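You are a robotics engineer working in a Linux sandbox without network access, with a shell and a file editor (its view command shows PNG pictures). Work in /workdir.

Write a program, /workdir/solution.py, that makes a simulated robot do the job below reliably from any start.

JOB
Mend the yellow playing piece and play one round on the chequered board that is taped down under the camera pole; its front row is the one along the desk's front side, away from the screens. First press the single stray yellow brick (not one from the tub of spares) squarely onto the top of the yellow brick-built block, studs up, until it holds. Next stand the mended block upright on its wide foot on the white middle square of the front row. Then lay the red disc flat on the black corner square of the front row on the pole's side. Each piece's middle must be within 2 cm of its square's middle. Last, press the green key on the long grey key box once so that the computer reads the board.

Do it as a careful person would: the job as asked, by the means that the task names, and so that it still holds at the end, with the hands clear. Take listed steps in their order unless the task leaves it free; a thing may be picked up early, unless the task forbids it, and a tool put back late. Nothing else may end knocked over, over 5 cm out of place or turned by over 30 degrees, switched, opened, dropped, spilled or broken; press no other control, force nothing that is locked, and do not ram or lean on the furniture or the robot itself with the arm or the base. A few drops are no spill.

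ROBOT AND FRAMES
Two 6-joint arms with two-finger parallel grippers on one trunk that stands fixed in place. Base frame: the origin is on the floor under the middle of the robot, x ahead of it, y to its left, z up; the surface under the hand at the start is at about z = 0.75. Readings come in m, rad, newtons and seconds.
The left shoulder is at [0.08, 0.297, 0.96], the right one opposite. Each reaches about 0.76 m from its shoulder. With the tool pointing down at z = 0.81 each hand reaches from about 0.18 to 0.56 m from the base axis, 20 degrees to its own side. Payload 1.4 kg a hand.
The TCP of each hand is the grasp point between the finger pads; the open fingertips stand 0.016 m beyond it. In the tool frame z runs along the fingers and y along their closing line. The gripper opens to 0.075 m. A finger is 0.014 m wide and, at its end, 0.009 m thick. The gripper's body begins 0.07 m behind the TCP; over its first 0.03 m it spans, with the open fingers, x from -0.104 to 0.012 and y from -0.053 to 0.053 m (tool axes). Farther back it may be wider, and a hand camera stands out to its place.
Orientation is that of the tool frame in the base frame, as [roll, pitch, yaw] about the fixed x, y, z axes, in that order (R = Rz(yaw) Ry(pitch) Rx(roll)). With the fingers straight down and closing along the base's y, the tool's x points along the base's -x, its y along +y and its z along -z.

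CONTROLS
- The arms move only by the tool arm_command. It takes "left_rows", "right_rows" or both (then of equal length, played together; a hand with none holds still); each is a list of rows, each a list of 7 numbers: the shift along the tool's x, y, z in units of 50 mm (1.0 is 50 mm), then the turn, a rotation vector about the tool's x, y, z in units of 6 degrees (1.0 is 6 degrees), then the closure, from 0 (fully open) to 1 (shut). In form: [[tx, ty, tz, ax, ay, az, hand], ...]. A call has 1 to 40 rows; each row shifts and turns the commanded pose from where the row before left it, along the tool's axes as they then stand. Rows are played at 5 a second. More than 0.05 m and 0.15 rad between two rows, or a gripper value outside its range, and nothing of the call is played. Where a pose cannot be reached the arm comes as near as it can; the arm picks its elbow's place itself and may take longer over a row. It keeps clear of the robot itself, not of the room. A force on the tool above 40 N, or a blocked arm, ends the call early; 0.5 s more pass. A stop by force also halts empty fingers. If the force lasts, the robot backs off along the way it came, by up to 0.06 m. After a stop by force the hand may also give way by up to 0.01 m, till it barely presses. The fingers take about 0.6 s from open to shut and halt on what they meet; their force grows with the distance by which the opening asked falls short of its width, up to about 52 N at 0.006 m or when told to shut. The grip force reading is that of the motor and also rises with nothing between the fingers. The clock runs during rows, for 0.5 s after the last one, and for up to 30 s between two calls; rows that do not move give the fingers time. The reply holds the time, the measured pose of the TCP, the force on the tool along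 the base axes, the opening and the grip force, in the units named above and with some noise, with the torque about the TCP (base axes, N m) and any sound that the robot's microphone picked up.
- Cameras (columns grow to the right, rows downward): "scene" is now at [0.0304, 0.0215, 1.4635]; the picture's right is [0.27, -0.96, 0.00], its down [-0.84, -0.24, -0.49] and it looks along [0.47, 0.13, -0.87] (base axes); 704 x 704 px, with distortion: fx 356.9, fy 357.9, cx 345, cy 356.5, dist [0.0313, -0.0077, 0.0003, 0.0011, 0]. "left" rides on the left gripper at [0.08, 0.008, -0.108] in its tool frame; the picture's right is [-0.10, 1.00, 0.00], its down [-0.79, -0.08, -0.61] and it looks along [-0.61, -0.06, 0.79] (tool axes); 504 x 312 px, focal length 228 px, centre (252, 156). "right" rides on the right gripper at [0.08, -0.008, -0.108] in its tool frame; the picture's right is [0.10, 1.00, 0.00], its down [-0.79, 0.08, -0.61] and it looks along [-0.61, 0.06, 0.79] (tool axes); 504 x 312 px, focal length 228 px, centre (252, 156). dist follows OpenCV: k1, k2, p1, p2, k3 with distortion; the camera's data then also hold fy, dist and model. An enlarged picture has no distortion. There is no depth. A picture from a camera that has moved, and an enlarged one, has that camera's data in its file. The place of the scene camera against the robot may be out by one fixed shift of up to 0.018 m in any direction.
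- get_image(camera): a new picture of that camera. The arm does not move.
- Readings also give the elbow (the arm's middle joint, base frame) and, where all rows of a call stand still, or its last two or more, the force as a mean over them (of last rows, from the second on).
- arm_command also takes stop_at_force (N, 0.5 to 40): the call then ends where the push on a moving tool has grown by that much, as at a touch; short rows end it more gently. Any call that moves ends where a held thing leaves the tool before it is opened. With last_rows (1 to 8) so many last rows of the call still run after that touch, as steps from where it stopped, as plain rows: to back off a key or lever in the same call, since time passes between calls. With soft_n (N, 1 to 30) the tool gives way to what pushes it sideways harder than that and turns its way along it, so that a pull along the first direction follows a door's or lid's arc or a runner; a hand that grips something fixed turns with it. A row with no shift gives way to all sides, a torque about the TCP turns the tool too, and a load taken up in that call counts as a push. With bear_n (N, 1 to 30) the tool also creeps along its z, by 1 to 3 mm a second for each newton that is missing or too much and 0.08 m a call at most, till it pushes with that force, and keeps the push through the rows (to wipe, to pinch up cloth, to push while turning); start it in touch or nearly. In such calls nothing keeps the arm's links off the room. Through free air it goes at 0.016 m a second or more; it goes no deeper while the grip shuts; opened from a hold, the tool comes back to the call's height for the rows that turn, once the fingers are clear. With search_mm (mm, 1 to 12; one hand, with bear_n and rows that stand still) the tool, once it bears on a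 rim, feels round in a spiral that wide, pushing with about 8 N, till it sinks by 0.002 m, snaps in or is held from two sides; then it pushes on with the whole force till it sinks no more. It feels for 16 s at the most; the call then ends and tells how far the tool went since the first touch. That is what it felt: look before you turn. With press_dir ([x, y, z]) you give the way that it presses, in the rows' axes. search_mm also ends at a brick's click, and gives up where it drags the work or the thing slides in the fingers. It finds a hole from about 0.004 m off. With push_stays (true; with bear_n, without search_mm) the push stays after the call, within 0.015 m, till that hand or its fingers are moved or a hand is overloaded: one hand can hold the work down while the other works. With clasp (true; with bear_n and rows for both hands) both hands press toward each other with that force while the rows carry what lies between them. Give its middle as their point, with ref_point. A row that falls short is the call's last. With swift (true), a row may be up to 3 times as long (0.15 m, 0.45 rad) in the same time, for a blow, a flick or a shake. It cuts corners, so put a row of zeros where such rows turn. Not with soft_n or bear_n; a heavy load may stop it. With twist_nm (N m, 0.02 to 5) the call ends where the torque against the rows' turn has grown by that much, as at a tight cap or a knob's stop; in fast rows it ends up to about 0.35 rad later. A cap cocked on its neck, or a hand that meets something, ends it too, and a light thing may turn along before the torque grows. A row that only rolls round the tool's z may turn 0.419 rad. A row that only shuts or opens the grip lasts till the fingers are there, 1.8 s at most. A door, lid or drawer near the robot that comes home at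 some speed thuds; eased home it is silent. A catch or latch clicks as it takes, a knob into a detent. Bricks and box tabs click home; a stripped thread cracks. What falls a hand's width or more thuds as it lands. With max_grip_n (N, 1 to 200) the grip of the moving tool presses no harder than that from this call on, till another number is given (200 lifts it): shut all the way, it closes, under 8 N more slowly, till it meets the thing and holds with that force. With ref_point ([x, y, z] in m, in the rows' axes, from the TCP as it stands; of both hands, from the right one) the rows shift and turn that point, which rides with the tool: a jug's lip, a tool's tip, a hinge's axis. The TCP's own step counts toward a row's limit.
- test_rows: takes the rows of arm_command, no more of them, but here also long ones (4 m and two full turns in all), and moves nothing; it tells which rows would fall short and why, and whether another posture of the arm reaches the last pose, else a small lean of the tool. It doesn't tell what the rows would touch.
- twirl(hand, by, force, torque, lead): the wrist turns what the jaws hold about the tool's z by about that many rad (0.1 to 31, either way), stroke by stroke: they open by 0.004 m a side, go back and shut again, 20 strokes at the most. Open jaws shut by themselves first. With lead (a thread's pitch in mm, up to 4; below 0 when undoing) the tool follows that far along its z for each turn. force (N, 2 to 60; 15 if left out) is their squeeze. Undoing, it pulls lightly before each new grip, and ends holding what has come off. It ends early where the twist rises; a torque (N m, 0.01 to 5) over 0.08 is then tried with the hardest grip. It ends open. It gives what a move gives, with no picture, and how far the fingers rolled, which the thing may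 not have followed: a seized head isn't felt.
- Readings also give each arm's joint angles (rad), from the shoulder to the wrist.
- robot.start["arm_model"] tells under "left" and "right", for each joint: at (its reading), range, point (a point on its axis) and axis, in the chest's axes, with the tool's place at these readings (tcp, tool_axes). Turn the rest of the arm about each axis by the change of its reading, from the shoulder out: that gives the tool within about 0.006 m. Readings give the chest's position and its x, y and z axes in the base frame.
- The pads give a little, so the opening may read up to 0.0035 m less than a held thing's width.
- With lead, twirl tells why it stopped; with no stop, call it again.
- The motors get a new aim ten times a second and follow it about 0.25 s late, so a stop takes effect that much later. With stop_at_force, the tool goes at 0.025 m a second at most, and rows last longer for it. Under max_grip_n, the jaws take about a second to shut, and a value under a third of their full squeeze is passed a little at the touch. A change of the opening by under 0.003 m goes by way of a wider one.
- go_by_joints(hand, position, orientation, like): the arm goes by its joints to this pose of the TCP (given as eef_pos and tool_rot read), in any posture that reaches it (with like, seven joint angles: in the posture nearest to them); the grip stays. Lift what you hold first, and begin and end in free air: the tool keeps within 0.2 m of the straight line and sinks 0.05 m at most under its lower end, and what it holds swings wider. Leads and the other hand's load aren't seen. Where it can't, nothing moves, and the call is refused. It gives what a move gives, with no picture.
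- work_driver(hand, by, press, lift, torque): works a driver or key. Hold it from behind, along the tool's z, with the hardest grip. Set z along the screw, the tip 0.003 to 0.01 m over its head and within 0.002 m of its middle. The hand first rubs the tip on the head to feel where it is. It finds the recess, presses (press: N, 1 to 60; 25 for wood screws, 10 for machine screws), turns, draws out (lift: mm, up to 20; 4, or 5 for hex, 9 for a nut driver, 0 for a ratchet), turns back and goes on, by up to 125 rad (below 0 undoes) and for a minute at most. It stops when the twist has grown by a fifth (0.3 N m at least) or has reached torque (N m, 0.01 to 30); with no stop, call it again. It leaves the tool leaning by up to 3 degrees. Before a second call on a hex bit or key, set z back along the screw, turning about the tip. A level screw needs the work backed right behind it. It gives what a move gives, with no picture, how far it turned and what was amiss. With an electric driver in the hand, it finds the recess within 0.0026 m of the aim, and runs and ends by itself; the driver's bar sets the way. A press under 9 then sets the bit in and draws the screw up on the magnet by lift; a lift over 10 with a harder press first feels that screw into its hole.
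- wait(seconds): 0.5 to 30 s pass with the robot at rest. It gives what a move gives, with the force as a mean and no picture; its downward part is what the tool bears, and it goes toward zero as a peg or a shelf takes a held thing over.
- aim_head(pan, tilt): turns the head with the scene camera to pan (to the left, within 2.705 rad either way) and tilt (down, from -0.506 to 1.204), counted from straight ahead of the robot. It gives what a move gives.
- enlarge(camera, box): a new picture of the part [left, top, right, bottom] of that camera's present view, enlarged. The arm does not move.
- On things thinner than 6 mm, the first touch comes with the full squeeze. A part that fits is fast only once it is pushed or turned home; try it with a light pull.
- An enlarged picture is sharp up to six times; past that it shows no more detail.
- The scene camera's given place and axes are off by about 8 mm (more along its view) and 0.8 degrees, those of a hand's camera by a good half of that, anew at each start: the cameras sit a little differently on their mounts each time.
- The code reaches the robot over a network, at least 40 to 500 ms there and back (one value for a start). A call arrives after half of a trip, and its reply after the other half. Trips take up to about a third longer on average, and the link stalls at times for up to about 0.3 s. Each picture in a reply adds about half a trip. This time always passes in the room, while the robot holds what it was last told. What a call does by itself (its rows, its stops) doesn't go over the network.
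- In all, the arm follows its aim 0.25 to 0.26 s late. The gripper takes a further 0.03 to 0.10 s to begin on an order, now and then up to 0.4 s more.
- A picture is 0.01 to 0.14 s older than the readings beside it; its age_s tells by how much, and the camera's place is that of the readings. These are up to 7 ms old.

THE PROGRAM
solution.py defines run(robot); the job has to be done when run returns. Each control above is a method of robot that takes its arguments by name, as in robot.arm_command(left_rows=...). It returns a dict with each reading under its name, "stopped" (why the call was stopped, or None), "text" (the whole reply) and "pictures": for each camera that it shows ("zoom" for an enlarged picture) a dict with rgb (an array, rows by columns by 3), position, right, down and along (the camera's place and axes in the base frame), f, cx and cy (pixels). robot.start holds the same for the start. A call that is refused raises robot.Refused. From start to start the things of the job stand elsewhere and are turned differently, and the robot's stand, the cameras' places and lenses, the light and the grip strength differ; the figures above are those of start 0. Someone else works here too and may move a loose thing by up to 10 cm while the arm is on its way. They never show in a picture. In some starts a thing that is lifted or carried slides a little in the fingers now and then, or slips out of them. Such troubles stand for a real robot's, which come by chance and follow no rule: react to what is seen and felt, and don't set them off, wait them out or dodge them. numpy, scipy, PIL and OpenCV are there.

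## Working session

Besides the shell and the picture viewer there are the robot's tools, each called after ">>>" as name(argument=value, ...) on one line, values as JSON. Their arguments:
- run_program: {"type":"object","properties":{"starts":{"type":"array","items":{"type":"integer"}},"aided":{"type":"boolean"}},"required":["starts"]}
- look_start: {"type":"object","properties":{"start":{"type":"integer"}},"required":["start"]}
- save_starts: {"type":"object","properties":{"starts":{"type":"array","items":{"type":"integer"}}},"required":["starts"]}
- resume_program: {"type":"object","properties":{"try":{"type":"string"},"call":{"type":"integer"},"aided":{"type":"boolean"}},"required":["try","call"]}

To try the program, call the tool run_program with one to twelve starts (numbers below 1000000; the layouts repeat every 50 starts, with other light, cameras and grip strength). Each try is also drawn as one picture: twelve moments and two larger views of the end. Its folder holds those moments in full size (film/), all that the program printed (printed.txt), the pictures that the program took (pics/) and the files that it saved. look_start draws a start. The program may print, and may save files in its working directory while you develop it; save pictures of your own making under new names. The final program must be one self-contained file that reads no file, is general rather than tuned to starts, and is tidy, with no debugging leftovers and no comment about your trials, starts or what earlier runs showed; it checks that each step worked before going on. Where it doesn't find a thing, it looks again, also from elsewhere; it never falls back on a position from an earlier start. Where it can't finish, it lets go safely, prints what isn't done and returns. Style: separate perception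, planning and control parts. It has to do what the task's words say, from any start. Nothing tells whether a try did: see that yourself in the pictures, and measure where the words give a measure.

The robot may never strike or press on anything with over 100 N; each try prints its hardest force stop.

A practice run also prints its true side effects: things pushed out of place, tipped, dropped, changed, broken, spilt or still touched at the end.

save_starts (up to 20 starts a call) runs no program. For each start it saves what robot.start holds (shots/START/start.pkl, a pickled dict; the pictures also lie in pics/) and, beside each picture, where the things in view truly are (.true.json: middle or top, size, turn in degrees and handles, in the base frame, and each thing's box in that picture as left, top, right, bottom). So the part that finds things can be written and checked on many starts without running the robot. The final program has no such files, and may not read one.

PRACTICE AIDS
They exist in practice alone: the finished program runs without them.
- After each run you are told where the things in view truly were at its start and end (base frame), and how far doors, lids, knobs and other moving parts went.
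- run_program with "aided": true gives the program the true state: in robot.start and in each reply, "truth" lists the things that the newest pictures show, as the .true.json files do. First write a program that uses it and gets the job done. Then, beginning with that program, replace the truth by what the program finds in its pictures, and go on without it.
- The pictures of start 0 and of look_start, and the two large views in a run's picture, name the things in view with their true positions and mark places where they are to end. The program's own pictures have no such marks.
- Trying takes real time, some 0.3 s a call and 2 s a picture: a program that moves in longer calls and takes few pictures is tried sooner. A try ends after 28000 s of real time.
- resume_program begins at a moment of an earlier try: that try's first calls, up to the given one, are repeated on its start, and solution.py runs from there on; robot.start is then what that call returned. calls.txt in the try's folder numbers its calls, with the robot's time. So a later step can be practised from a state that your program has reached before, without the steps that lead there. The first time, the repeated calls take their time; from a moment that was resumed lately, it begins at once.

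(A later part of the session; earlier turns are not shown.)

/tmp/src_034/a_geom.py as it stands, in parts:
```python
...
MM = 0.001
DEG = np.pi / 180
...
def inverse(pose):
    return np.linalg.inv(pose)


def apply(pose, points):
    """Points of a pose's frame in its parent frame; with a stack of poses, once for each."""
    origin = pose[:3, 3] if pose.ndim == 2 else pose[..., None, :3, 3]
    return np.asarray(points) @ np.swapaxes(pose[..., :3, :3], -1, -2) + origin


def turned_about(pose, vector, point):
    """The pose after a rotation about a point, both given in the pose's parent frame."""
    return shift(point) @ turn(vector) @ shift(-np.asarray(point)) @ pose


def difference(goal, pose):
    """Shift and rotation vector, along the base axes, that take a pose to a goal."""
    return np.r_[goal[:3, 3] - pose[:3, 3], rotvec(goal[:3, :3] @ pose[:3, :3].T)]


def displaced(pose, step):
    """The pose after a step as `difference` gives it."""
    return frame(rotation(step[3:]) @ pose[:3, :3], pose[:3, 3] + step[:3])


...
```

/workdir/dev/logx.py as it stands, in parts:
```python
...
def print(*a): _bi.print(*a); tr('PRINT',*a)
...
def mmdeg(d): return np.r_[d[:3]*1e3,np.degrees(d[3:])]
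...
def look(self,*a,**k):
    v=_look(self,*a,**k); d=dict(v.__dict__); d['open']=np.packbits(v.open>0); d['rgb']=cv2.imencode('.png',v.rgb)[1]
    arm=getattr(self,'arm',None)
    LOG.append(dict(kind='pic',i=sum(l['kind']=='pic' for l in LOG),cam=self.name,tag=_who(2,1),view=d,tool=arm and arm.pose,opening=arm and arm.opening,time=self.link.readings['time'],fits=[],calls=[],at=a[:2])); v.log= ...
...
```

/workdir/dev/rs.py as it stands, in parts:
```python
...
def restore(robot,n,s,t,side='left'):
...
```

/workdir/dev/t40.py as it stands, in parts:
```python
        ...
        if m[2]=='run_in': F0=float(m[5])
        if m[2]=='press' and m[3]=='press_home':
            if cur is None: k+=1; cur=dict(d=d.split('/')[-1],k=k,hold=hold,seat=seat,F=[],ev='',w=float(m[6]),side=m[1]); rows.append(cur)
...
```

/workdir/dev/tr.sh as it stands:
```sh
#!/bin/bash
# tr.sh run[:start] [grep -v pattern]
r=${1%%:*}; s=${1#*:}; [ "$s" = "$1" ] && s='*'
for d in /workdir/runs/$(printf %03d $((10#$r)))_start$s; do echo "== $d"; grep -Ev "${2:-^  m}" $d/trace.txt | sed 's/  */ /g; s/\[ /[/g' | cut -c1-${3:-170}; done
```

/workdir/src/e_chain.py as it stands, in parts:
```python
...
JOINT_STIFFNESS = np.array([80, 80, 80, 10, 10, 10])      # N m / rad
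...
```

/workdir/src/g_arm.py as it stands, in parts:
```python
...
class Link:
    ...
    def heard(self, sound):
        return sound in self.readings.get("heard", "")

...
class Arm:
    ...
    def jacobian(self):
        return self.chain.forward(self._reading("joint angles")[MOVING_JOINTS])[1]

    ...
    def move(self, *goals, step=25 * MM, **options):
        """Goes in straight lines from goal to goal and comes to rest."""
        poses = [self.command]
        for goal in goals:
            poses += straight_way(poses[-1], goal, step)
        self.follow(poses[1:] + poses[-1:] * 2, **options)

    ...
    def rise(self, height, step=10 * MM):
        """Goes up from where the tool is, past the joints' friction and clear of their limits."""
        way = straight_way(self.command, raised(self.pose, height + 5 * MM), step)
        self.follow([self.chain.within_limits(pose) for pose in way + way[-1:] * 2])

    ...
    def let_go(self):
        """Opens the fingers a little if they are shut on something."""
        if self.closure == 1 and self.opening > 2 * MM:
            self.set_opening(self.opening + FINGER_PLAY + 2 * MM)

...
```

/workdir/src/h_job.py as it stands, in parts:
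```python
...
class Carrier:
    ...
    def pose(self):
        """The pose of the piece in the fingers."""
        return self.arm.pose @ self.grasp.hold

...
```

```bash
cd /workdir; sed -i "s/if m\[2\]=='press' and m\[3\]=='press_home':/if m[2]=='press' and float(m[6])>10:/" dev/t40.py; python3 dev/t40.py 26 | cut -c1-170
```

```text
026_start10 1 l w30 [1.4, -0.4, -20.2, 0.0, -10.3, 90.0] [0.2, 0.4, 1.2, 1.8, -2.3, -0.2] [11.8] snap
026_start12 1 l w14 [0.4, -0.2, -20.1, 0.0, 2.4, -180.0] [-0.2, 0.5, 1.2, 1.5, -1.6, -1.2] [13.2] snap
026_start14 1 l w14 [-0.3, -0.1, -20.6, 0.0, 0.1, -180.0] [0.0, 0.7, 1.2, -0.0, -1.0, -0.0] [13.0] snap
026_start15 1 l w14 [1.4, -0.2, -21.0, 0.0, -0.4, -180.0] [-0.2, 0.0, 1.2, -0.9, 1.0, -0.0] [13.6] snap
026_start19 1 l w30 [1.5, -0.5, -21.3, -0.0, -7.5, 90.0] [-0.2, -0.6, 1.2, -1.5, 0.8, 0.3] [14.0] snap
026_start24 1 l w30 [-2.6, -0.1, -20.4, -0.0, 22.7, 90.0] [0.1, 0.2, 1.2, 0.5, 0.1, -1.2] [13.6] 
026_start24 2 l w30 [-2.7, -0.1, -20.3, 0.0, 22.7, 90.0] [0.1, 0.2, 1.2, 0.6, -0.3, 0.1] [14.0] 
026_start24 3 l w30 [-2.7, -0.1, -20.3, 0.0, 22.8, 90.0] [0.0, 0.3, 1.2, 0.8, -0.2, 0.2] [14.5] 
026_start24 4 l w30 [-2.8, -0.1, -20.2, 0.0, 22.8, 90.0] [-0.0, 0.2, 1.2, 0.5, 0.1, -0.3] [14.8] 
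026_start24 5 l w30 [-2.8, -0.1, -20.2, 0.0, 22.8, 90.0] [0.3, 0.5, 1.2, 0.4, -0.0, -0.4] [16.5] snap
026_start27 1 l w30 [1.6, 0.2, -20.5, -0.0, -10.2, 90.0] [0.0, 0.1, 1.2, 2.3, 2.3, -0.4] [13.0] snap
026_start30 1 l w30 [2.3, -0.1, -20.7, -0.0, -4.6, 90.0] [-0.3, -0.6, 1.2, -0.2, -0.7, -0.5] [13.6] snap
026_start38 1 l w30 [2.6, -0.6, -20.2, -0.0, -8.6, 90.0] [-0.3, 0.3, 1.2, -0.2, 1.7, -0.4] [12.6] snap
026_start8 1 l w14 [0.3, 0.1, -21.4, 0.0, -1.0, -180.0] [-0.4, -0.2, 1.2, -2.3, -0.0, 0.8] [14.0] snap
026_start9 1 l w14 [0.3, -0.2, -19.9, 0.0, -0.1, -180.0] [0.4, 0.5, 1.2, 1.0, -1.6, 1.0] [13.4] snap
027_start16 1 l w30 [4.0, -0.3, -21.5, -0.0, -5.5, 90.0] [-0.8, -0.3, 1.3, -0.1, 3.3, -1.5] [13.1] snap
027_start17 1 l w14 [3.1, -0.5, -20.4, -0.0, -10.3, -180.0] [-0.3, -0.2, 1.2, -0.2, 0.2, -0.1] [13.0] snap
027_start18 1 l w30 [0.6, -0.7, -21.4, -0.0, -3.4, 90.0] [-0.1, 0.1, 1.2, 1.7, -0.7, 0.9] [13.6] snap
027_start19 1 l w30 [2.0, -0.5, -21.8, -0.0, -9.8, 90.0] [-0.3, -0.2, 1.2, 0.3, -0.0, 0.3] [12.5] snap
027_start27 1 l w30 [2.9, 0.2, -21.1, -0.0, -9.4, 90.0] [-0.2, -0.1, 1.2, 2.3, -0.1, 0.1] [12.3] snap
027_start34 1 l w30 [-0.7, -0.3, -20.2, -0.0, -5.3, 90.0] [-0.3, -0.3, 1.3, -0.8, 2.2, -1.6] [13.4] snap
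027_start51 1 l w14 [4.0, -0.1, -20.0, -0.0, -0.5, -180.0] [0.1, 0.1, 1.3, -0.4, -1.7, 1.6] [13.1] snap
027_start52 1 l w30 [0.5, 0.0, -20.4, -0.0, 2.0, 90.0] [-0.0, -0.5, 1.2, 0.7, 1.8, -0.8] [13.2] snap
027_start57 1 l w14 [0.9, -0.1, -22.2, 0.0, -1.1, -180.0] [-0.3, 0.4, 1.3, 1.3, 0.1, 0.0] [12.4] snap
027_start63 1 l w14 [1.3, -0.3, -20.5, 0.0, -9.8, -180.0] [0.7, -0.2, 1.2, -4.2, -1.5, 1.2] [11.5, 14.4] 
027_start63 2 l w14 [1.6, -0.7, -20.8, -0.0, -10.1, -180.0] [0.6, 0.2, 1.3, -1.5, -2.9, -0.5] [14.6] snap
029_start20 1 l w30 [4.2, 0.2, -20.5, 0.0, -4.5, 90.0] [0.2, -0.2, 1.2, 0.6, -1.3, 0.6] [12.9, 14.2] 
029_start20 2 l w30 [4.2, 0.2, -20.5, 0.0, -4.5, 90.0] [-0.3, 0.6, 1.2, -0.7, 0.4, -0.5] [15.7] snap
029_start21 1 l w30 [1.5, 0.1, -21.0, -0.0, -2.5, 90.0] [0.3, 0.5, 1.3, -0.5, 2.3, 0.6] [13.1] snap
029_start22 1 l w30 [2.1, 0.1, -20.1, 0.0, -0.4, 90.0] [0.4, -0.1, 1.3, 0.0, -1.3, 1.2] [12.4] snap
029_start25 1 l w30 [-2.6, -0.2, -20.8, 0.0, -4.5, 90.0] [0.0, -0.5, 1.2, -0.4, -1.0, 0.4] [12.7] snap
029_start26 1 l w14 [1.4, -0.3, -22.6, -0.0, 3.6, 180.0] [-0.3, 0.2, 1.3, 1.0, 0.7, -0.2] [13.7] snap
029_start27 1 l w30 [3.2, 0.2, -20.1, 0.0, -9.9, 90.0] [-0.5, -0.0, 1.2, 3.3, 1.6, -1.4] [11.6, 13.4] 
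029_start27 2 l w30 [3.0, 0.3, -19.9, 0.0, -9.7, 90.0] [0.3, 0.5, 1.2, 2.4, -2.3, 0.9] [13.4, 15.4] 
029_start27 3 l w30 [3.6, 0.2, -20.6, 0.0, -10.4, 90.0] [-0.1, 0.0, 1.2, 3.2, -2.5, 0.5] [14.2, 18.3] pop, snap
029_start28 1 l w14 [1.6, -0.0, -21.7, 0.0, -0.9, -180.0] [-0.6, 0.5, 1.2, -1.8, -0.1, 0.2] [12.9] snap
029_start29 1 l w30 [5.1, -0.1, -20.0, -0.0, 1.5, 90.0] [0.2, -0.2, 1.2, 0.4, 1.0, -0.4] [12.3] snap
029_start31 1 l w30 [0.2, -0.1, -20.8, 0.0, 3.1, 90.0] [-0.4, 0.1, 1.3, 0.7, 1.3, -0.8] [13.4] snap
029_start32 1 l w30 [-2.9, -0.0, -21.4, -0.0, 21.0, 90.0] [0.1, 0.4, 1.2, 0.1, 0.6, -0.1] [12.1, 14.5] 
029_start32 2 l w30 [-2.9, -0.0, -21.5, -0.0, 20.8, 90.0] [0.0, -0.4, 1.2, -2.2, 0.9, -0.9] [15.1] 
029_start32 3 l w30 [-2.7, -0.1, -21.7, -0.0, 21.0, 90.0] [-0.0, -0.1, 1.2, -1.2, 0.3, 1.5] [16.4] snap
029_start33 1 l w14 [2.5, -0.2, -21.7, 0.0, -2.0, -0.0] [-0.3, 0.0, 1.2, 2.0, -1.2, -0.4] [13.3] snap
029_start51 1 l w14 [2.7, -0.2, -20.6, -0.0, 0.3, 180.0] [0.2, -0.1, 1.2, -0.3, -1.6, -0.1] [12.2] snap
030_start22 1 l w30 [0.6, -0.2, -20.0, -0.0, 0.7, 90.0] [-0.3, -0.4, 1.3, -0.5, 1.0, -0.1] [13.0] snap
030_start26 1 l w14 [1.6, -0.3, -23.4, -0.0, 3.9, 180.0] [0.0, -0.3, 1.3, 0.3, 0.4, -0.4] [13.0] snap
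030_start32 1 l w30 [-3.0, -0.0, -21.3, -0.0, 18.9, 90.0] [-0.5, -0.2, 1.2, -1.4, 0.7, -1.3] [13.7] snap
030_start33 1 l w30 [3.4, -0.3, -20.5, -0.0, -5.2, 90.0] [-0.3, 0.1, 1.2, 0.5, 2.3, -1.5] [13.8] snap
030_start35 1 l w14 [3.2, -0.2, -20.1, 0.0, -2.8, -180.0] [-0.4, 0.3, 1.3, -1.3, -1.2, 0.2] [11.9, 13.5] 
030_start35 2 l w14 [3.3, -0.3, -20.3, 0.0, -3.0, -180.0] [-0.3, -0.1, 1.3, -1.9, -0.9, 0.5] [13.8] snap
030_start36 1 l w14 [2.1, 0.2, -20.7, -0.0, -2.1, 180.0] [-0.3, 0.7, 1.2, -0.1, -0.4, 0.3] [12.4, 13.5] 
030_start36 2 l w14 [2.1, 0.2, -20.7, -0.0, -2.1, 180.0] [0.0, -0.1, 1.2, -0.1, -2.3, 0.2] [17.3] snap
030_start37 1 l w14 [0.2, -0.0, -19.3, -0.0, 0.2, 180.0] [-0.3, 0.6, 1.2, -0.1, -1.0, -0.7] [13.6] 
030_start37 2 l w14 [0.2, -0.0, -19.4, -0.0, 0.1, 180.0] [0.1, -0.5, 1.2, -3.6, -1.0, 0.8] [15.3] snap
030_start39 1 l w14 [-0.5, -0.1, -22.5, 0.0, 0.5, 180.0] [0.3, -0.2, 1.3, -0.8, -0.9, 0.2] [12.0] snap
030_start50 1 l w14 [1.6, -0.2, -20.9, -0.0, -0.4, 180.0] [-0.4, -0.1, 1.3, -0.7, 0.5, -0.6] [12.1] snap
030_start51 1 l w14 [2.5, -0.1, -20.5, -0.0, -0.1, -180.0] [0.6, 0.2, 1.2, 0.1, 1.1, -0.1] [13.3] snap
030_start61 1 l w30 [-2.8, -0.4, -20.7, -0.0, 23.5, 90.0] [-0.3, -0.1, 1.2, 0.4, 0.2, -0.4] [14.9] snap
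030_start74 1 l w14 [-2.0, -0.3, -22.9, 0.0, 28.1, -0.0] [0.4, -0.4, 1.2, 0.2, -0.2, -0.1] [15.6] snap
031_start0 1 l w14 [0.5, -0.1, -20.9, 0.0, -1.0, 180.0] [0.7, 0.3, 1.2, -0.5, 0.5, -0.2] [12.4] snap
031_start12 1 l w14 [-0.6, -0.2, -19.8, 0.0, 1.5, -180.0] [-0.1, 0.9, 1.2, 1.4, -1.5, -1.4] [12.6] snap
031_start14 1 l w14 [0.3, -0.1, -20.7, 0.0, 0.2, -180.0] [0.1, 0.1, 1.2, -0.8, -0.7, -0.5] [13.7] snap
031_start16 1 l w30 [4.3, -0.2, -20.9, -0.0, -5.1, 90.0] [-0.5, -0.2, 1.3, -0.6, 0.9, -0.4] [12.6] snap
031_start20 1 l w14 [-0.8, 0.2, -20.6, 0.0, 5.0, 180.0] [0.7, 0.1, 1.2, -0.9, 0.6, -0.3] [12.9] snap
031_start28 1 l w30 [0.1, -0.1, -21.9, -0.0, 5.7, 90.0] [0.2, -0.3, 1.3, -2.5, 2.2, 0.5] [13.0] 
031_start28 2 l w30 [0.3, 0.1, -22.1, -0.0, 5.5, 90.0] [0.9, 0.6, 1.3, 1.9, 0.8, 1.5] [15.1] 
031_start28 3 l w30 [-0.0, -0.2, -21.7, -0.0, 5.7, 90.0] [-0.3, -0.2, 1.3, -2.1, 3.2, -0.4] [16.7] 
031_start28 4 l w30 [0.2, 0.1, -22.0, -0.0, 5.6, 90.0] [0.5, -0.2, 1.3, -2.3, 2.3, 0.1] [16.4] 
031_start28 5 l w30 [0.0, -0.1, -21.7, -0.0, 5.7, 90.0] [0.4, 0.2, 1.3, -1.3, 1.6, 0.4] [16.6] 
031_start28 6 l w30 [0.0, 0.1, -21.8, -0.0, 5.7, 90.0] [0.4, 0.3, 1.3, -0.7, 1.5, 0.5] [16.4] 
031_start28 7 l w30 [0.5, 0.1, -21.4, 0.0, 5.9, 90.0] [-0.8, -0.1, 1.3, -0.2, 1.5, -0.8] [13.1] 
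031_start28 8 l w30 [0.5, -0.0, -21.4, 0.0, 5.9, 90.0] [-0.0, -0.1, 1.3, -0.6, 1.3, -0.2] [14.9] 
031_start28 9 l w30 [0.5, 0.2, -21.4, 0.0, 5.9, 90.0] [-0.1, -0.4, 1.3, 0.6, 1.3, -0.4] [16.5] 
031_start28 10 l w30 [0.3, -0.2, -21.1, -0.0, 6.1, 90.0] [0.3, 0.1, 1.3, -0.6, -0.1, 0.5] [15.9] 
031_start28 11 l w30 [0.4, -0.1, -21.3, -0.0, 6.1, 90.0] [0.4, -0.7, 1.2, 0.2, 1.6, -1.2] [16.4] 
031_start28 12 l w30 [0.5, 0.0, -21.4, -0.0, 6.0, 90.0] [-0.3, -0.0, 1.2, -0.1, 0.8, -0.2] [15.5] 
031_start28 13 l w30 [2.7, -0.6, -20.9, -0.0, 9.2, 90.0] [-0.8, 0.3, 1.3, 0.8, 0.9, -1.1] [13.9] 
031_start28 14 l w30 [2.6, 0.0, -20.8, -0.0, 9.5, 90.0] [-0.2, -0.2, 1.3, -0.3, 1.0, -0.1] [14.7] 
031_start28 15 l w30 [2.5, -0.1, -20.7, -0.0, 9.5, 90.0] [0.7, 0.3, 1.3, -1.2, 1.8, -0.8] [15.5] 
031_start28 16 l w14 [1.4, 0.7, -20.3, -0.0, -6.7, 180.0] [-0.1, -0.6, 1.3, 1.0, -0.3, -0.3] [12.0, 13.4] 
031_start28 17 l w14 [1.1, 0.1, -19.9, -0.0, -6.3, 180.0] [-0.6, -0.1, 1.3, 1.1, 0.3, -0.3] [14.4, 16.3] 
031_start28 18 r w30 [1.9, -0.4, -20.1, -0.0, 10.9, 90.0] [-0.5, -0.6, 1.2, -0.4, 0.3, 0.2] [12.8] snap
031_start29 1 l w14 [0.4, -0.1, -20.1, -0.0, -0.4, 180.0] [0.0, 0.7, 1.3, -0.2, 0.8, -0.2] [13.0] snap
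031_start3 1 l w30 [1.7, -0.6, -21.5, -0.0, -6.3, 90.0] [0.1, -0.2, 1.2, 2.5, -1.7, 1.1] [11.6] snap
031_start36 1 l w14 [0.5, 0.3, -20.9, -0.0, -1.5, 180.0] [0.5, -0.0, 1.2, 0.0, -3.3, -0.3] [12.4] snap
031_start9 1 r w14 [-0.7, 0.3, -19.4, -0.0, -0.7, 180.0] [-0.1, -0.8, 1.2, -0.2, 0.3, 0.3] [13.1] snap
033_start52 1 l w30 [1.5, 0.0, -20.4, -0.0, 2.6, 90.0] [-0.4, -0.5, 1.2, 0.6, 1.5, -0.8] [14.3] snap, pop
033_start54 1 l w14 [1.7, 0.4, -22.0, 0.0, -1.9, -180.0] [-0.0, -0.7, 1.3, -1.2, -0.2, 0.1] [12.2, 13.9] 
033_start54 2 l w14 [1.7, 0.1, -21.9, 0.0, -1.6, -180.0] [-0.0, -0.4, 1.3, -0.5, 1.0, 0.6] [14.1, 15.3] 
033_start54 3 l w14 [2.1, 0.0, -22.5, 0.0, -2.1, -180.0] [-0.2, -0.3, 1.3, -1.1, -0.3, 0.3] [15.5] snap
033_start55 1 l w14 [1.0, -0.4, -20.4, -0.0, -0.3, 180.0] [0.4, -0.3, 1.2, -2.4, 0.1, 0.8] [12.7] snap, pop
033_start56 1 l w14 [-4.0, -0.2, -20.5, 0.0, 24.9, 180.0] [0.5, 0.5, 1.2, -0.7, -0.3, -0.9] [12.5] snap
033_start57 1 l w14 [-2.3, 0.3, -20.6, 0.0, 15.3, -180.0] [-0.9, 0.0, 1.2, -4.8, -0.3, 0.2] [13.2] 
033_start57 2 l w14 [-1.3, 0.0, -21.9, 0.0, 14.9, -180.0] [0.0, -0.2, 1.2, -1.2, 0.3, 0.1] [16.7] snap
033_start58 1 l w14 [0.8, -0.2, -21.3, 0.0, -1.8, -180.0] [0.3, -0.2, 1.2, -1.6, 0.9, 0.8] [11.9] snap
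033_start60 1 l w30 [4.2, -0.0, -19.9, 0.0, -9.1, 90.0] [-0.3, -0.0, 1.3, 1.3, -1.8, 0.1] [13.2] snap
033_start63 1 l w14 [1.4, -0.1, -20.3, 0.0, -10.5, -180.0] [-0.3, 0.7, 1.3, 1.2, -0.3, 1.1] [12.9] snap
033_start65 1 l w14 [0.3, 0.2, -21.1, 0.0, 9.4, -180.0] [-0.1, 0.3, 1.2, -0.4, 0.9, 0.1] [13.1] 
033_start65 2 l w14 [0.4, 0.2, -21.2, 0.0, 9.4, -180.0] [0.1, -0.3, 1.2, -0.5, 0.0, 0.1] [16.6] snap
033_start67 1 l w14 [2.3, -0.0, -20.1, 0.0, -10.8, 180.0] [0.2, -0.7, 1.2, -2.4, -2.4, -0.7] [11.4, 13.9] snap
033_start68 1 l w30 [2.0, -0.2, -20.2, -0.0, 1.6, 90.0] [-0.4, -0.2, 1.2, 0.8, 0.5, -1.1] [12.6] snap
033_start69 1 l w14 [2.3, 0.0, -21.6, -0.0, -1.5, 180.0] [0.2, 0.1, 1.3, 1.1, -0.5, 0.3] [13.0] 
033_start69 2 l w14 [2.3, -0.0, -21.5, -0.0, -1.5, 180.0] [-0.0, 0.7, 1.3, 0.5, -0.2, -0.2] [14.0, 15.8] snap
034_start53 1 l w14 [0.8, 0.0, -19.7, -0.0, -0.4, -0.0] [-0.1, 0.2, 1.2, 3.9, 0.8, 0.4] [13.3] snap
034_start59 1 l w14 [1.1, 0.3, -21.4, -0.0, -1.5, -180.0] [-0.1, -0.3, 1.2, -1.2, 0.2, 0.7] [12.8] snap
034_start62 1 l w14 [-0.4, -0.6, -21.1, -0.0, 0.8, 180.0] [0.4, 0.5, 1.2, 1.6, 1.3, -0.8] [13.4] snap
034_start64 1 l w14 [0.6, 0.2, -22.0, 0.0, 0.2, 180.0] [-0.0, 0.6, 1.3, -0.8, -1.3, 1.1] [13.7] snap
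034_start66 1 l w30 [5.2, -0.0, -20.8, -0.0, -10.5, 90.0] [0.1, 0.4, 1.2, 1.9, 0.2, -0.1] [12.3] snap
034_start69 1 l w14 [3.1, 0.1, -21.3, 0.0, -2.9, 180.0] [0.6, -0.3, 1.3, -0.5, 1.6, -0.1] [11.7] snap
034_start70 1 l w14 [0.2, -0.2, -21.3, 0.0, 4.9, -180.0] [-0.2, 0.0, 1.2, -0.3, -0.1, -0.3] [13.3] snap
034_start71 1 l w30 [-0.6, -0.4, -19.8, 0.0, -1.8, 90.0] [-0.1, -0.2, 1.2, -0.7, 2.2, -0.6] [13.1] snap
034_start72 1 l w30 [1.5, -0.2, -20.5, -0.0, -0.6, 90.0] [0.1, -0.4, 1.2, 0.3, 1.1, -0.1] [12.5] snap
034_start73 1 l w14 [-1.1, 0.4, -20.7, 0.0, 0.4, -180.0] [0.3, -0.2, 1.2, -1.0, -2.5, -0.1] [13.5] snap
034_start75 1 l w14 [1.2, 0.3, -20.5, 0.0, -1.0, 180.0] [-0.1, 0.1, 1.3, 0.7, 0.1, -0.7] [12.8] snap
034_start77 1 l w30 [3.6, -0.3, -20.6, 0.0, -10.0, 90.0] [0.5, 0.4, 1.2, 2.5, -1.9, 1.0] [12.2] snap
035_start10 1 l w30 [2.5, -0.3, -20.7, 0.0, -10.1, 90.0] [0.0, 0.1, 1.2, 1.6, -4.0, 0.6] [12.1] snap
035_start18 1 l w30 [1.5, -0.7, -20.6, -0.0, -1.7, 90.0] [-0.4, -0.5, 1.2, -1.1, 0.7, -0.9] [12.6] snap
035_start21 1 l w30 [-1.2, 0.1, -19.7, -0.0, -1.7, 90.0] [0.3, -0.1, 1.2, 0.1, 1.1, -1.3] [12.8] snap
035_start23 1 l w30 [-0.4, -0.3, -20.9, 0.0, 2.8, 90.0] [-0.1, -0.4, 1.2, 3.3, -1.2, -0.8] [12.3] snap
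035_start28 1 r w30 [-1.2, -0.4, -19.9, -0.0, 16.3, 90.0] [0.1, 0.1, 1.2, -0.8, 1.0, 0.2] [13.8] 
035_start28 2 r w30 [-1.2, -0.4, -19.9, -0.0, 16.1, 90.0] [-0.4, 0.8, 1.2, -0.9, 0.4, 0.1] [15.8] snap
035_start5 1 r w14 [-2.3, 0.2, -23.2, -0.0, 19.0, -0.0] [-0.2, -0.2, 1.2, -1.8, -0.6, -0.1] [14.6] snap
037_start23 1 l w30 None None [13.7, 4.2] 
040_start10 1 l w30 [0.6, -0.4, -19.4, 0.0, -9.8, 90.0] [0.4, -0.2, 1.2, 1.8, -3.5, 0.6] [12.4, 1.1] snap
040_start12 1 l w14 [-0.9, -0.2, -19.4, 0.0, 1.7, 180.0] [-0.0, -0.8, 1.2, -3.9, -2.0, -0.1] [13.5, 2.1] snap
040_start17 1 l w14 [3.3, -0.5, -21.3, -0.0, -8.5, 0.0] [0.4, 0.3, 1.2, 2.6, -0.1, 0.8] [13.0, 1.9] snap
040_start23 1 l w30 [0.0, -0.2, -21.0, 0.0, 1.4, 90.0] [-0.5, -0.2, 1.3, 1.2, -0.4, 0.5] [12.5, 2.5] snap
040_start26 1 l w30 [-1.1, -0.3, -21.0, 0.0, 9.7, 90.0] [-0.2, 0.7, 1.2, -1.2, 0.4, -0.5] [12.2, 1.6] snap
040_start31 1 l w30 [0.5, -0.4, -19.8, -0.0, -0.6, 90.0] [0.1, -0.2, 1.2, -0.3, 0.8, -1.0] [12.7, 0.9] 
040_start31 2 l w30 [-0.0, -0.3, -19.4, -0.0, -1.0, 90.0] [0.2, 0.4, 1.2, 2.3, -0.1, -0.1] [12.7, 1.9] 
040_start31 3 l w30 [0.1, -0.4, -19.8, -0.0, -0.7, 90.0] [0.3, -0.2, 1.2, -0.1, 0.8, -0.9] [13.9, 15.9, 1.2] 
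040_start31 4 l w30 [0.2, -0.3, -19.9, 0.0, -0.5, 90.0] [0.3, -0.2, 1.3, -0.3, 0.5, -0.3] [15.1, 15.9, 1.6] 
040_start31 5 l w30 [0.2, -0.4, -19.9, -0.0, -0.6, 90.0] [0.3, -0.3, 1.2, 0.1, -0.1, 0.3] [15.8, 1.4] 
040_start31 6 l w30 [0.4, -0.4, -20.3, -0.0, -0.5, 90.0] [0.2, -0.2, 1.3, -0.2, 0.3, -0.2] [16.0, 0.9] snap
041_start14 1 l w14 [1.0, -0.1, -19.3, 0.0, 0.9, 0.0] [-0.0, -0.7, 1.3, 1.3, -0.1, 0.2] [13.7, 1.4] snap
041_start20 1 l w14 [1.8, 0.2, -18.9, -0.0, 1.0, -0.0] [-0.5, -0.7, 1.2, 1.7, -5.1, 0.4] [13.6, 2.3] snap
041_start22 1 l w14 [4.9, -0.2, -20.0, -0.0, -12.5, 180.0] [0.6, 0.5, 1.2, 0.3, -3.3, -0.1] [12.6, 1.8] snap
041_start29 1 l w14 [1.8, -0.1, -21.9, -0.0, -1.1, 180.0] [-0.1, 0.8, 1.3, -0.2, -0.1, -0.3] [12.7, 1.0] snap
041_start3 1 l w30 [1.4, -0.6, -19.5, -0.0, -5.6, 90.0] [0.3, 0.4, 1.2, 2.8, -1.3, -0.2] [12.3, 12.9, 2.3] 
041_start3 2 l w30 [1.4, -0.6, -19.4, -0.0, -5.7, 90.0] [0.3, 0.4, 1.2, 2.2, -2.2, 0.3] [13.2, 14.2, 17.0, 0.8] pop
041_start3 3 l w30 [1.5, -0.6, -19.6, -0.0, -5.7, 90.0] [0.1, 0.3, 1.2, 2.8, -1.7, -0.8] [15.4, 16.6, 1.1] 
041_start3 4 l w30 [1.5, -0.7, -19.6, -0.0, -5.7, 90.0] [-0.7, -0.1, 1.3, 1.0, 1.1, -0.3] [13.4, 14.9, 17.5, 1.2] 
041_start3 5 l w30 [0.7, -0.4, -18.7, 0.0, -4.9, 90.0] [0.1, -0.2, 1.2, 1.5, -1.9, 0.7] [14.3, 16.9, 2.4] 
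041_start3 6 l w30 [0.2, -0.3, -18.1, 0.0, -4.2, 90.0] [0.3, 0.3, 1.2, 0.3, -1.2, 0.0] [14.4, 17.0, 3.8] 
041_start3 7 l w30 [4.1, -0.6, -21.0, -0.0, -9.6, -90.0] [-0.3, -0.3, 1.2, -2.5, 2.0, -0.3] [11.8, 0.5] snap
041_start5 1 l w14 [2.1, 0.4, -20.0, 0.0, -6.0, -0.0] [-0.7, -0.1, 1.2, 0.6, -0.1, -0.8] [11.9, 1.1] snap
145 97
```

```bash
cd /workdir; ls dev; cat dev/rs.py; cat dev/mk.sh; ls -t dev/x[0-9]*.py | head -3; cat $(ls -t dev/x[0-9]*.py | head -1); grep -n "" runs/041_start3/calls.txt | sed -n '1,3p;200,215p' | cut -c1-160
```

```text
__pycache__
an1.py
an2.py
an3.py
e1.py
e2.py
exp.py
fing.py
fing2.py
fing3.py
finger.pkl
fit.py
fit2.py
kin.py
lay.py
ld.py
lib.py
logx.py
m1.png
m2.png
mk.sh
mkf.py
mont.py
pl.py
reg.py
rp.py
rs.py
seat.py
seat.sh
sub.py
summ.py
t1.py
t10.py
t11.py
t12.py
t13.py
t14.py
t15.py
t16.py
t17.py
t18.py
t19.py
t2.py
t20.py
t21.py
t22.py
t23.py
t24.py
t25.py
t26.py
t27.py
t28.py
t29.py
t3.py
t30.py
t31.py
t32.py
t33.py
t4.py
t40.py
t5.py
t6.py
t7.py
t8.py
t9.py
tr.sh
v.py
w.py
x0.py
x1.py
x2.py
x20.py
x21.py
x22.py
x3.py
x30.py
x31.py
x4.py
x5.py
x6.py
xf.py
xf_gen.py
# resume helper: restore(robot, run, start, time) -> link, arm, log pics
def restore(robot,n,s,t,side='left'):
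    import pickle,glob,types
    D=pickle.load(open(glob.glob('/workdir/runs/%03d_start%s'%(n,s))[0]+'/log.pkl','rb'))
    class R:
        start=D['start']
        def __getattr__(self,k): return getattr(robot,k)
    link=Link(R()); arm=Arm(link,side)
    for l in D['log']:
        if l['kind']=='move' and l['r']['time']<=t+0.01 and side+'_rows' in l['args']:
            for row in l['args'][side+'_rows']:
                arm.command=arm.command@frame(rotation(np.array(row[3:6])*ROW_TURN),np.array(row[:3])*ROW_SHIFT); arm.closure=row[6]
    link.act('wait',seconds=0.5)
    return link,arm,[l for l in D['log'] if l['kind']=='pic']
#!/bin/bash
# mk.sh [experiment] : builds solution.py (with the logger)
cd /workdir; cat src/*.py ${1:+dev/rs.py dev/$1} dev/logx.py > solution.py; python3 -c "import ast;ast.parse(open('solution.py').read())"
dev/x31.py
dev/x30.py
dev/x22.py
def run(robot):
    link,arm,P=restore(robot,35,23,152.2)
    D=_pk.load(open('/workdir/runs/035_start23/log.pkl','rb'))
    r=[l['r'] for l in D['log'] if l['kind']=='move' and l['r']['time']<146.4][-1]
    stood=frame(Rotation.from_euler('xyz',r['left_tool_rot']).as_matrix(),r['left_eef_pos'])
    print('now against stood, tool axes',mmdeg(difference(inverse(stood)@arm.pose,np.eye(4))))
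    for tilt in (0,1,-1,2,-2,3,-3,4,-4,5,-5):
        arm.run_in(shift(Z*5*MM)@stood@turn(Y*tilt*DEG),tries=3); out=[]
        got=mmdeg(difference(inverse(stood)@arm.pose,np.eye(4)))[3:]
        for i in range(9):
            arm.sink(1.5*MM); out.append('%.1f/%.1f'%((arm.pose[2,3]-stood[2,3])*1e3,arm.push))
            if link.heard('pop') or arm.push>5: break
        print(tilt,got,' '.join(out),link.readings.get('heard',''))
        if link.heard('pop'): break
        arm.rise(8*MM,step=5*MM); arm.camera.look(apply(arm.pose,Z*25*MM),0.07)
    arm.let_go(); arm.rise(60*MM)
1:1 5.4 s arm_command
2:2 10.8 s arm_command
3:3 12.0 s aim_head
200:200 297.6 s arm_command
201:201 299.8 s arm_command
202:202 299.9 s enlarge
203:203 302.6 s arm_command
204:204 302.7 s enlarge
205:205 304.9 s arm_command
206:206 305.0 s enlarge
207:207 307.3 s arm_command
208:208 307.4 s enlarge
209:209 307.8 s enlarge
210:210 310.5 s arm_command
211:211 312.7 s arm_command
212:212 314.9 s arm_command
213:213 315.0 s enlarge
214:214 317.7 s arm_command
215:215 319.9 s arm_command
```

```bash
cd /workdir; awk '$2>208 && $2<222' runs/041_start3/calls.txt; dev/tr.sh 040:31 'touch_down|track_piece|gauge_hold' 200 | grep -n -B4 -A3 "press<" | head -40; cat dev/logx.py | head -80
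```

```text
133 209.0 s arm_command
134 211.2 s arm_command
135 213.4 s arm_command
136 213.4 s enlarge
137 215.7 s arm_command
138 215.7 s enlarge
139 217.6 s arm_command
140 218.8 s arm_command
141 220.2 s arm_command
142 220.2 s enlarge
66- m76 l sink<seat_brick t147 [297.6 88.8 796.3] F2.9 op30.6 
67- p33 gauge_seat edges BRICK 0.64 [295.4 88.8 776.8 0.2 5.9 -16. ]
68- p33 gauge_seat e164 o0.94 up1.0 BLOCK 0.70 [293.2 90.1 748.5 0.3 5.1 165. ]
69-gauge_seat [0.1 -0.2 1.2 -0.3 0.8 -1. ]
70: m78 l press<press_home t150 [297.2 88.3 793.2] F14.4 op30.6 
71: m79 l press<press_home t151 [298.6 89.5 794.5] F2.6 op30.6 
72-PRINT INJECT hang
73- m80 l rise<holds t153 [297.1 89.7 804.1] F-2.5 op30.6 
74-PRINT Setback: injected
--
116- m175 l sink<seat_brick t321 [293.6 93.9 796.4] F3.8 op30.6 
117- p52 gauge_seat edges BRICK 0.63 [292.1 95.2 777.5 2.1 4.5 -14.6]
118- p52 gauge_seat e168 o0.93 up1.0 BLOCK 0.71 [289.3 95.3 748.6 -0.1 5.2 165.4]
119-gauge_seat [0.2 0.4 1.2 2.3 -0.1 -0.1]
120: m177 l press<press_home t323 [293.1 93.2 793.7] F14.3 op30.6 
121: m178 l press<press_home t325 [294.7 94.2 794.6] F3.5 op30.6 
122- m180 l rise<holds t328 [292.7 96.7 803.3] F-3.3 op30.6 
123- m183 l run_in<seat_brick t333 [293.1 97. 800.2] F1.6 op30.6 
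124- m184 l run_in<seat_brick t336 [293. 97.5 799.7] F1.2 op30.6 
--
126- m187 l sink<seat_brick t341 [292.9 95.4 796.6] F3.5 op30.6 
127- p57 gauge_seat edges BRICK 0.66 [290.9 95.8 776.7 0.9 5.6 -14.3]
128- p57 gauge_seat e164 o0.93 up1.0 BLOCK 0.70 [288.7 97.5 748.6 0.8 4.8 166.6]
129-gauge_seat [0.3 -0.2 1.2 -0.1 0.8 -0.9]
130: m189 l press<press_home t344 [292.8 95. 793.6] F15.4 op30.6 
131: m190 l press<press_home t345 [293.8 95.3 793.3] F17.4 op30.6 
132: m191 l press<press_home t347 [294.4 95.7 795. ] F2.7 op30.6 
133- m193 l rise<holds t350 [293. 97.2 805.8] F-2.2 op30.6 
134- m196 l run_in<seat_brick t356 [292.6 97.9 801.5] F2.5 op30.6 
135- m197 l run_in<seat_brick t358 [292.4 97.7 801.3] F2.1 op30.6 
--
142- m207 l sink<seat_brick t377 [292.9 97.6 796.4] F4.2 op30.6 
143- p64 gauge_seat edges BRICK 0.66 [290.8 97.8 776.9 -0.3 5.8 -12.8]
144- p64 gauge_seat e177 o0.94 up1.0 BLOCK 0.73 [288.3 98.7 748.4 -0.2 5.3 167.6]
145-gauge_seat [0.3 -0.2 1.3 -0.3 0.5 -0.3]
146: m209 l press<press_home t380 [292.5 97.5 793.2] F17.2 op30.6 
147: m210 l press<press_home t381 [293.1 97.4 792.9] F18.0 op30.6 
148: m211 l press<press_home t383 [294. 98.2 794.5] F3.7 op30.6 
149- m213 l rise<holds t387 [292.8 100.3 804.7] F-2.5 op30.6 
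150- m216 l run_in<seat_brick t392 [292.9 98.9 801.2] F1.5 op30.6 
# appended to the program for development only
import pickle as _pk, time as _tm, sys as _sys, builtins as _bi, traceback as _tb
np.set_printoptions(precision=1,suppress=True,linewidth=200)
LOG=[]; _F=open('trace.txt','w'); _ST={}
def tr(*a): _bi.print(*a,file=_F,flush=True)
def print(*a): _bi.print(*a); tr('PRINT',*a)
def desc(T): return np.r_[T[:3,3]*1e3,np.degrees([-T[1,2],T[0,2],heading(T[:3,0])])]
def mmdeg(d): return np.r_[d[:3]*1e3,np.degrees(d[3:])]
def _who(k=2,n=3):
    f=_sys._getframe(k); o=[]
    while f and len(o)<n:
        if f.f_code.co_name not in('follow','move','act','look','<lambda>','w','<genexpr>','close_views'): o.append(f.f_code.co_name)
        f=f.f_back
    return '<'.join(o)
_act=Link.act
def act(self,control,**k):
    r=_act(self,control,**k); LOG.append(dict(kind='move',control=control,args=k,r={a:b for a,b in r.items() if a not in('pictures','truth','arm_model')})); _ST['n']=_ST.get('n',0)+1
    a=_sys._getframe(1).f_locals.get('self')
    if isinstance(a,Arm): tr('  m%d %s %s t%.0f'%(_ST['n'],a.side[0],_who(2,2),r['time']),a.pose[:3,3]*1e3,'F%.1f op%.1f'%(a.force,a.opening*1e3),r['stopped'] or '',r.get('heard') or '',' '.join(x[x.find('(row'):] for x in r['text'].split('\n') if 'out of reach' in x))
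    elif r.get('heard'): tr('HEARD',r['heard'])
    if r.get('heard') or r['stopped']: _bi.print('t%.0f'%r['time'],_who(2,2),r.get('heard') or '',(r['stopped'] or '')[:80])
    return r
Link.act=act
_pic=Link.picture
def picture(self,*a):
    _ST["n"]=_ST.get("n",0)+1
    r=self.robot.get_image(camera=a[0]) if len(a)<2 or a[1] is None else self.robot.enlarge(camera=a[0],box=[float(e) for e in a[1]])
    if r.get("heard"): tr("HEARD in picture",r["heard"])
    return r["pictures"][a[0] if len(a)<2 or a[1] is None else "zoom"]
Link.picture=picture
_look=Camera.look
def look(self,*a,**k):
    v=_look(self,*a,**k); d=dict(v.__dict__); d['open']=np.packbits(v.open>0); d['rgb']=cv2.imencode('.png',v.rgb)[1]
    arm=getattr(self,'arm',None)
    LOG.append(dict(kind='pic',i=sum(l['kind']=='pic' for l in LOG),cam=self.name,tag=_who(2,1),view=d,tool=arm and arm.pose,opening=arm and arm.opening,time=self.link.readings['time'],fits=[],calls=[],at=a[:2])); v.log=LOG[-1]; return v
Camera.look=look
def _name(s): return ([k for k,v in globals().items() if v is s]+[k for k,v in globals().items() if isinstance(v,Piece) and v.name==getattr(s,'name',0)])[0]
def _note(view,shape,s,T,what):
    if hasattr(view,'log'):
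        view.log['fits'].append((s,T,_name(shape),view.project(apply(T,shape.visible_edges(T,view.origin)[0])))); tr(' p%d %s %s %s %.2f'%(view.log['i'],view.log['tag'],what,_name(shape),s),desc(T))
_fp=fit_piece
def fit_piece(view,piece,*a,**k):
    _ST['in']=[]; T,e=_fp(view,piece,*a,**k); c=_ST.pop('in'); view.log['calls'].append(('fit_piece',_name(piece),a,k))
    if T is None: tr(' p%d %s %s NONE'%(view.log['i'],view.log['tag'],_name(piece)),['%.2f'%x for x,_ in c])
    else: _note(view,piece,[x for x,t in c if t is T][0],T,'e%.0f o%.2f up%.1f'%(e,OutlineFitter(view,piece.colour,T[:3,3]).score(piece,T),T[2,2]))
    return T,e
_fb=fit_board
def fit_board(view,*a):
    T=_fb(view,*a); view.log['calls'].append(('fit_board','BOARD',a,{}))
    if T is None: tr(' p%d board NONE'%view.log['i'])
    else: _note(view,BOARD,EdgeFitter(view).score(BOARD,T),T,'board')
    return T
_search=EdgeFitter.search
def search(self,shape,*a,**k):
    s,T=_search(self,shape,*a,**k)
    if 'in' in _ST: _ST['in'].append((s,T))
    else: self.view.log['calls'].append(('search',_name(shape),a,k)); _note(self.view,shape,s,T,'edges')
    return s,T
EdgeFitter.search=search
def _wrap(name,show):
    f=globals()[name]
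    def w(*a,**k):
        r=f(*a,**k); tr(name,None if r is None else show(r)); return r
    globals()[name]=w
_wrap('gauge_hold',lambda H:desc(FINGERS_DOWN@H)); _wrap('find_pole',lambda p:p*1e3); _wrap('is_taped',str)
_wrap('explain_fits',lambda d:'; '.join('%s %s'%(p.name,desc(T)) for p,T in d.items()))
_wrap('plan_transfer',lambda t:'%s %s m%.2f w%.0f hold %s goal %s'%(t.piece.name,t.side,t.merit,t.grasp.width*1e3,desc(FINGERS_DOWN@t.grasp.hold)[3:],desc(t.goal)))
_wrap('calibrate_mount',lambda T:T[:3,3]*1e3); _wrap('facing_front',desc)
_run=run
def run(robot):
    t0=_tm.process_time()
    try: _run(robot)
    except Exception: tr(_tb.format_exc()); raise
    finally: tr('cpu %.0f'%(_tm.process_time()-t0)); _pk.dump(dict(log=LOG,start=robot.start),open('log.pkl','wb'))
_wrap('gauge_seat',lambda r:mmdeg(r[1]))
```

```bash
cd /workdir; cat > dev/x32.py <<'EOF'
def run(robot):
    link,arm,P=restore(robot,41,3,215.8)
    arm.free_force=2.0
    def st(tag):
        r=link.readings; print(tag,arm.pose[:3,3]*1e3,mmdeg(difference(inverse(base)@arm.pose,np.eye(4))),'F',np.array(r.get('left_mean force',r['left_wrist_force'])),'M',np.array(r['left_moment'])*100,r.get('heard',''))
    base=arm.pose; st('start')
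    for f in (6,9,12,13):
        torques=arm.jacobian.T@np.r_[-Z*(f-arm.push),0,0,0]
        arm.move(displaced(arm.command,arm.jacobian@(torques/JOINT_STIFFNESS)),step=10*MM); st('f%d'%f)
    arm.camera.look(apply(arm.pose,Z*20*MM),0.05)
    c0=arm.command; pt=apply(arm.pose,Z*19*MM)
    for name,ax in (('x',arm.pose[:3,0]),('y',arm.pose[:3,1]),('z',arm.pose[:3,2])):
        for a in (2,-2,4,-4,0):
            arm.move(turned_about(c0,ax*a*DEG,pt)); st('%s%+d'%(name,a))
            if link.heard('snap') or link.heard('pop'):
                arm.camera.look(apply(arm.pose,Z*20*MM),0.05); arm.let_go(); arm.rise(60*MM); return
    arm.let_go(); arm.rise(60*MM)
EOF
dev/mk.sh x32.py
```

```text
(no output)
```

>>> resume_program(try="041_start3", call=138)

```text
start 3: the program ran to its end; ended at 229 s after 11 calls; force stops 0; side effects: block/lower came off; picture: runs/042_start3/film.png
truly, at the start (base frame, m): middle brick middle [0.264, 0.198, 0.774], turned -85.0 degrees; block middle [0.256, 0.197, 0.755], turned -85.0 degrees; front centre square top [0.529, 0.163, 0.753], turned -90.0 degrees; disc middle [0.29, -0.208, 0.753], turned -113.0 degrees; front right square top [0.529, 0.105, 0.753], turned -90.0 degrees; read key middle [0.549, -0.144, 0.782], slid to -0.0 (shut 0.0, open 0.002); lower brick middle [0.264, 0.198, 0.764], turned -85.0 degrees; top brick middle [0.32, 0.23, 0.755], turned -90.0 degrees; foot brick middle [0.272, 0.199, 0.755], turned -85.0 degrees; camera shutter middle [0.573, 0.141, 1.225], slid to 0.022 (shut 0.0, open 0.022); hint key middle [0.549, -0.178, 0.781], slid to -0.0 (shut 0.0, open 0.002); new key middle [0.549, -0.212, 0.781], slid to -0.0 (shut 0.0, open 0.002); key box middle [0.545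, -0.22, 0.765], turned -90.0 degrees; save key middle [0.549, -0.246, 0.781], slid to -0.0 (shut 0.0, open 0.002); level dial middle [0.547, -0.29, 0.788], turned to 0.0 degrees (shut 0.0, open 70.0); white wire middle [0.55, 0.5, 0.754]
truly, at the end (base frame, m): middle brick middle [0.315, 0.203, 0.774], turned -58.0 degrees; block middle [0.261, 0.196, 0.755], turned -74.0 degrees; front centre square top [0.529, 0.163, 0.753], turned -90.0 degrees; disc middle [0.29, -0.208, 0.753], turned -113.0 degrees; front right square top [0.529, 0.105, 0.753], turned -90.0 degrees; read key middle [0.549, -0.144, 0.782], slid to -0.0 (shut 0.0, open 0.002); top brick middle [0.24, 0.182, 0.755], turned -71.0 degrees; lower brick middle [0.315, 0.203, 0.764], turned -58.0 degrees; foot brick middle [0.322, 0.208, 0.755], turned -58.0 degrees; level dial middle [0.547, -0.29, 0.788], turned to 0.0 degrees (shut 0.0, open 70.0); save key middle [0.549, -0.246, 0.781], slid to -0.0 (shut 0.0, open 0.002); new key middle [0.549, -0.212, 0.781], slid to -0.0 (shut 0.0, open 0.002); key box middle [0.545, -0.22, 0.765], turned -90.0 degrees; piece tray middle [0.575, -0.435, 0.761], turned -90.0 degrees; hint key middle [0.549, -0.178, 0.781], slid to -0.0 (shut 0.0, open 0.002); kitchen scale tare button middle [0.484, -0.675, 0.769], slid to -0.0 (shut 0.0, open 0.002)
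truly, parts that move: read key slides from 0 (shut) to 2 (open) mm: -0 at the start, -0 to -0 on the way, -0 at the end; camera shutter slides from 0 (shut) to 22 (open) mm: 22 at the start, 22 to 22 on the way, 22 at the end; hint key slides from 0 (shut) to 2 (open) mm: -0 at the start, -0 to -0 on the way, -0 at the end; new key slides from 0 (shut) to 2 (open) mm: -0 at the start, -0 to -0 on the way, -0 at the end; save key slides from 0 (shut) to 2 (open) mm: -0 at the start, -0 to -0 on the way, -0 at the end; level dial turns from 0 (shut) to 70 (open) degrees: 0 at the start, 0 to 0 on the way, 0 at the end; kitchen scale tare button slides from 0 (shut) to 2 (open) mm: -0 at the start, -0 to -0 on the way, -0 at the end
start [261.9 197.  800.3] [-0.  0.  0.  0.  0. -0.] F [-1.1  0.8  9.4] M [-1. -5. -1.] 
f6 [261.5 197.  800.4] [ 0.4  0.  -0.1  0.   0.1  0. ] F [0.8 0.1 8.2] M [-3. -2. -1.] 
f9 [260.8 197.1 799.9] [ 1.1  0.2  0.5 -0.   0.5  0. ] F [-2.3  1.2 11. ] M [ 1. -9. -2.] 
f12 [260.5 197.2 799.4] [ 1.3  0.3  1.   0.   0.7 -0. ] F [-0.5  0.  13.1] M [-3. -5.  2.] 
f13 [259.1 196.5 798.9] [ 2.7 -0.4  1.6  0.   1.  -0.1] F [-1.7  0.7 15.2] M [-5. -3. -1.] 
x+2 [258.1 196.9 798.6] [ 3.6  0.1  2.   1.7  1.6 -0.4] F [ 3.  -1.  14.3] M [-1.  3.  3.] 
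x-2 [256.5 194.9 799.1] [ 5.4 -1.8  1.6 -0.8  1.5  0.2] F [-2.1  1.7 13.9] M [-18.   3.  -4.] 
t226 run<run pop 
x+4 [264.9 199.9 784.2] [-4.5  2.3 15.8  2.8 -1.2 -0.3] F [-0.7 -0.5  1.9] M [ 2. 10.  1.] pop
```

```bash
cd /workdir; awk '$2>338 && $2<346' runs/040_start31/calls.txt; sed -i 's/restore(robot,41,3,215.8)/restore(robot,40,31,342)/; s/arm.free_force=2.0/arm.free_force=1.5/' dev/x32.py; dev/mk.sh x32.py
```

```text
186 338.1 s arm_command
187 338.4 s enlarge
188 340.8 s arm_command
189 341.1 s enlarge
190 343.6 s arm_command
191 345.0 s arm_command
```

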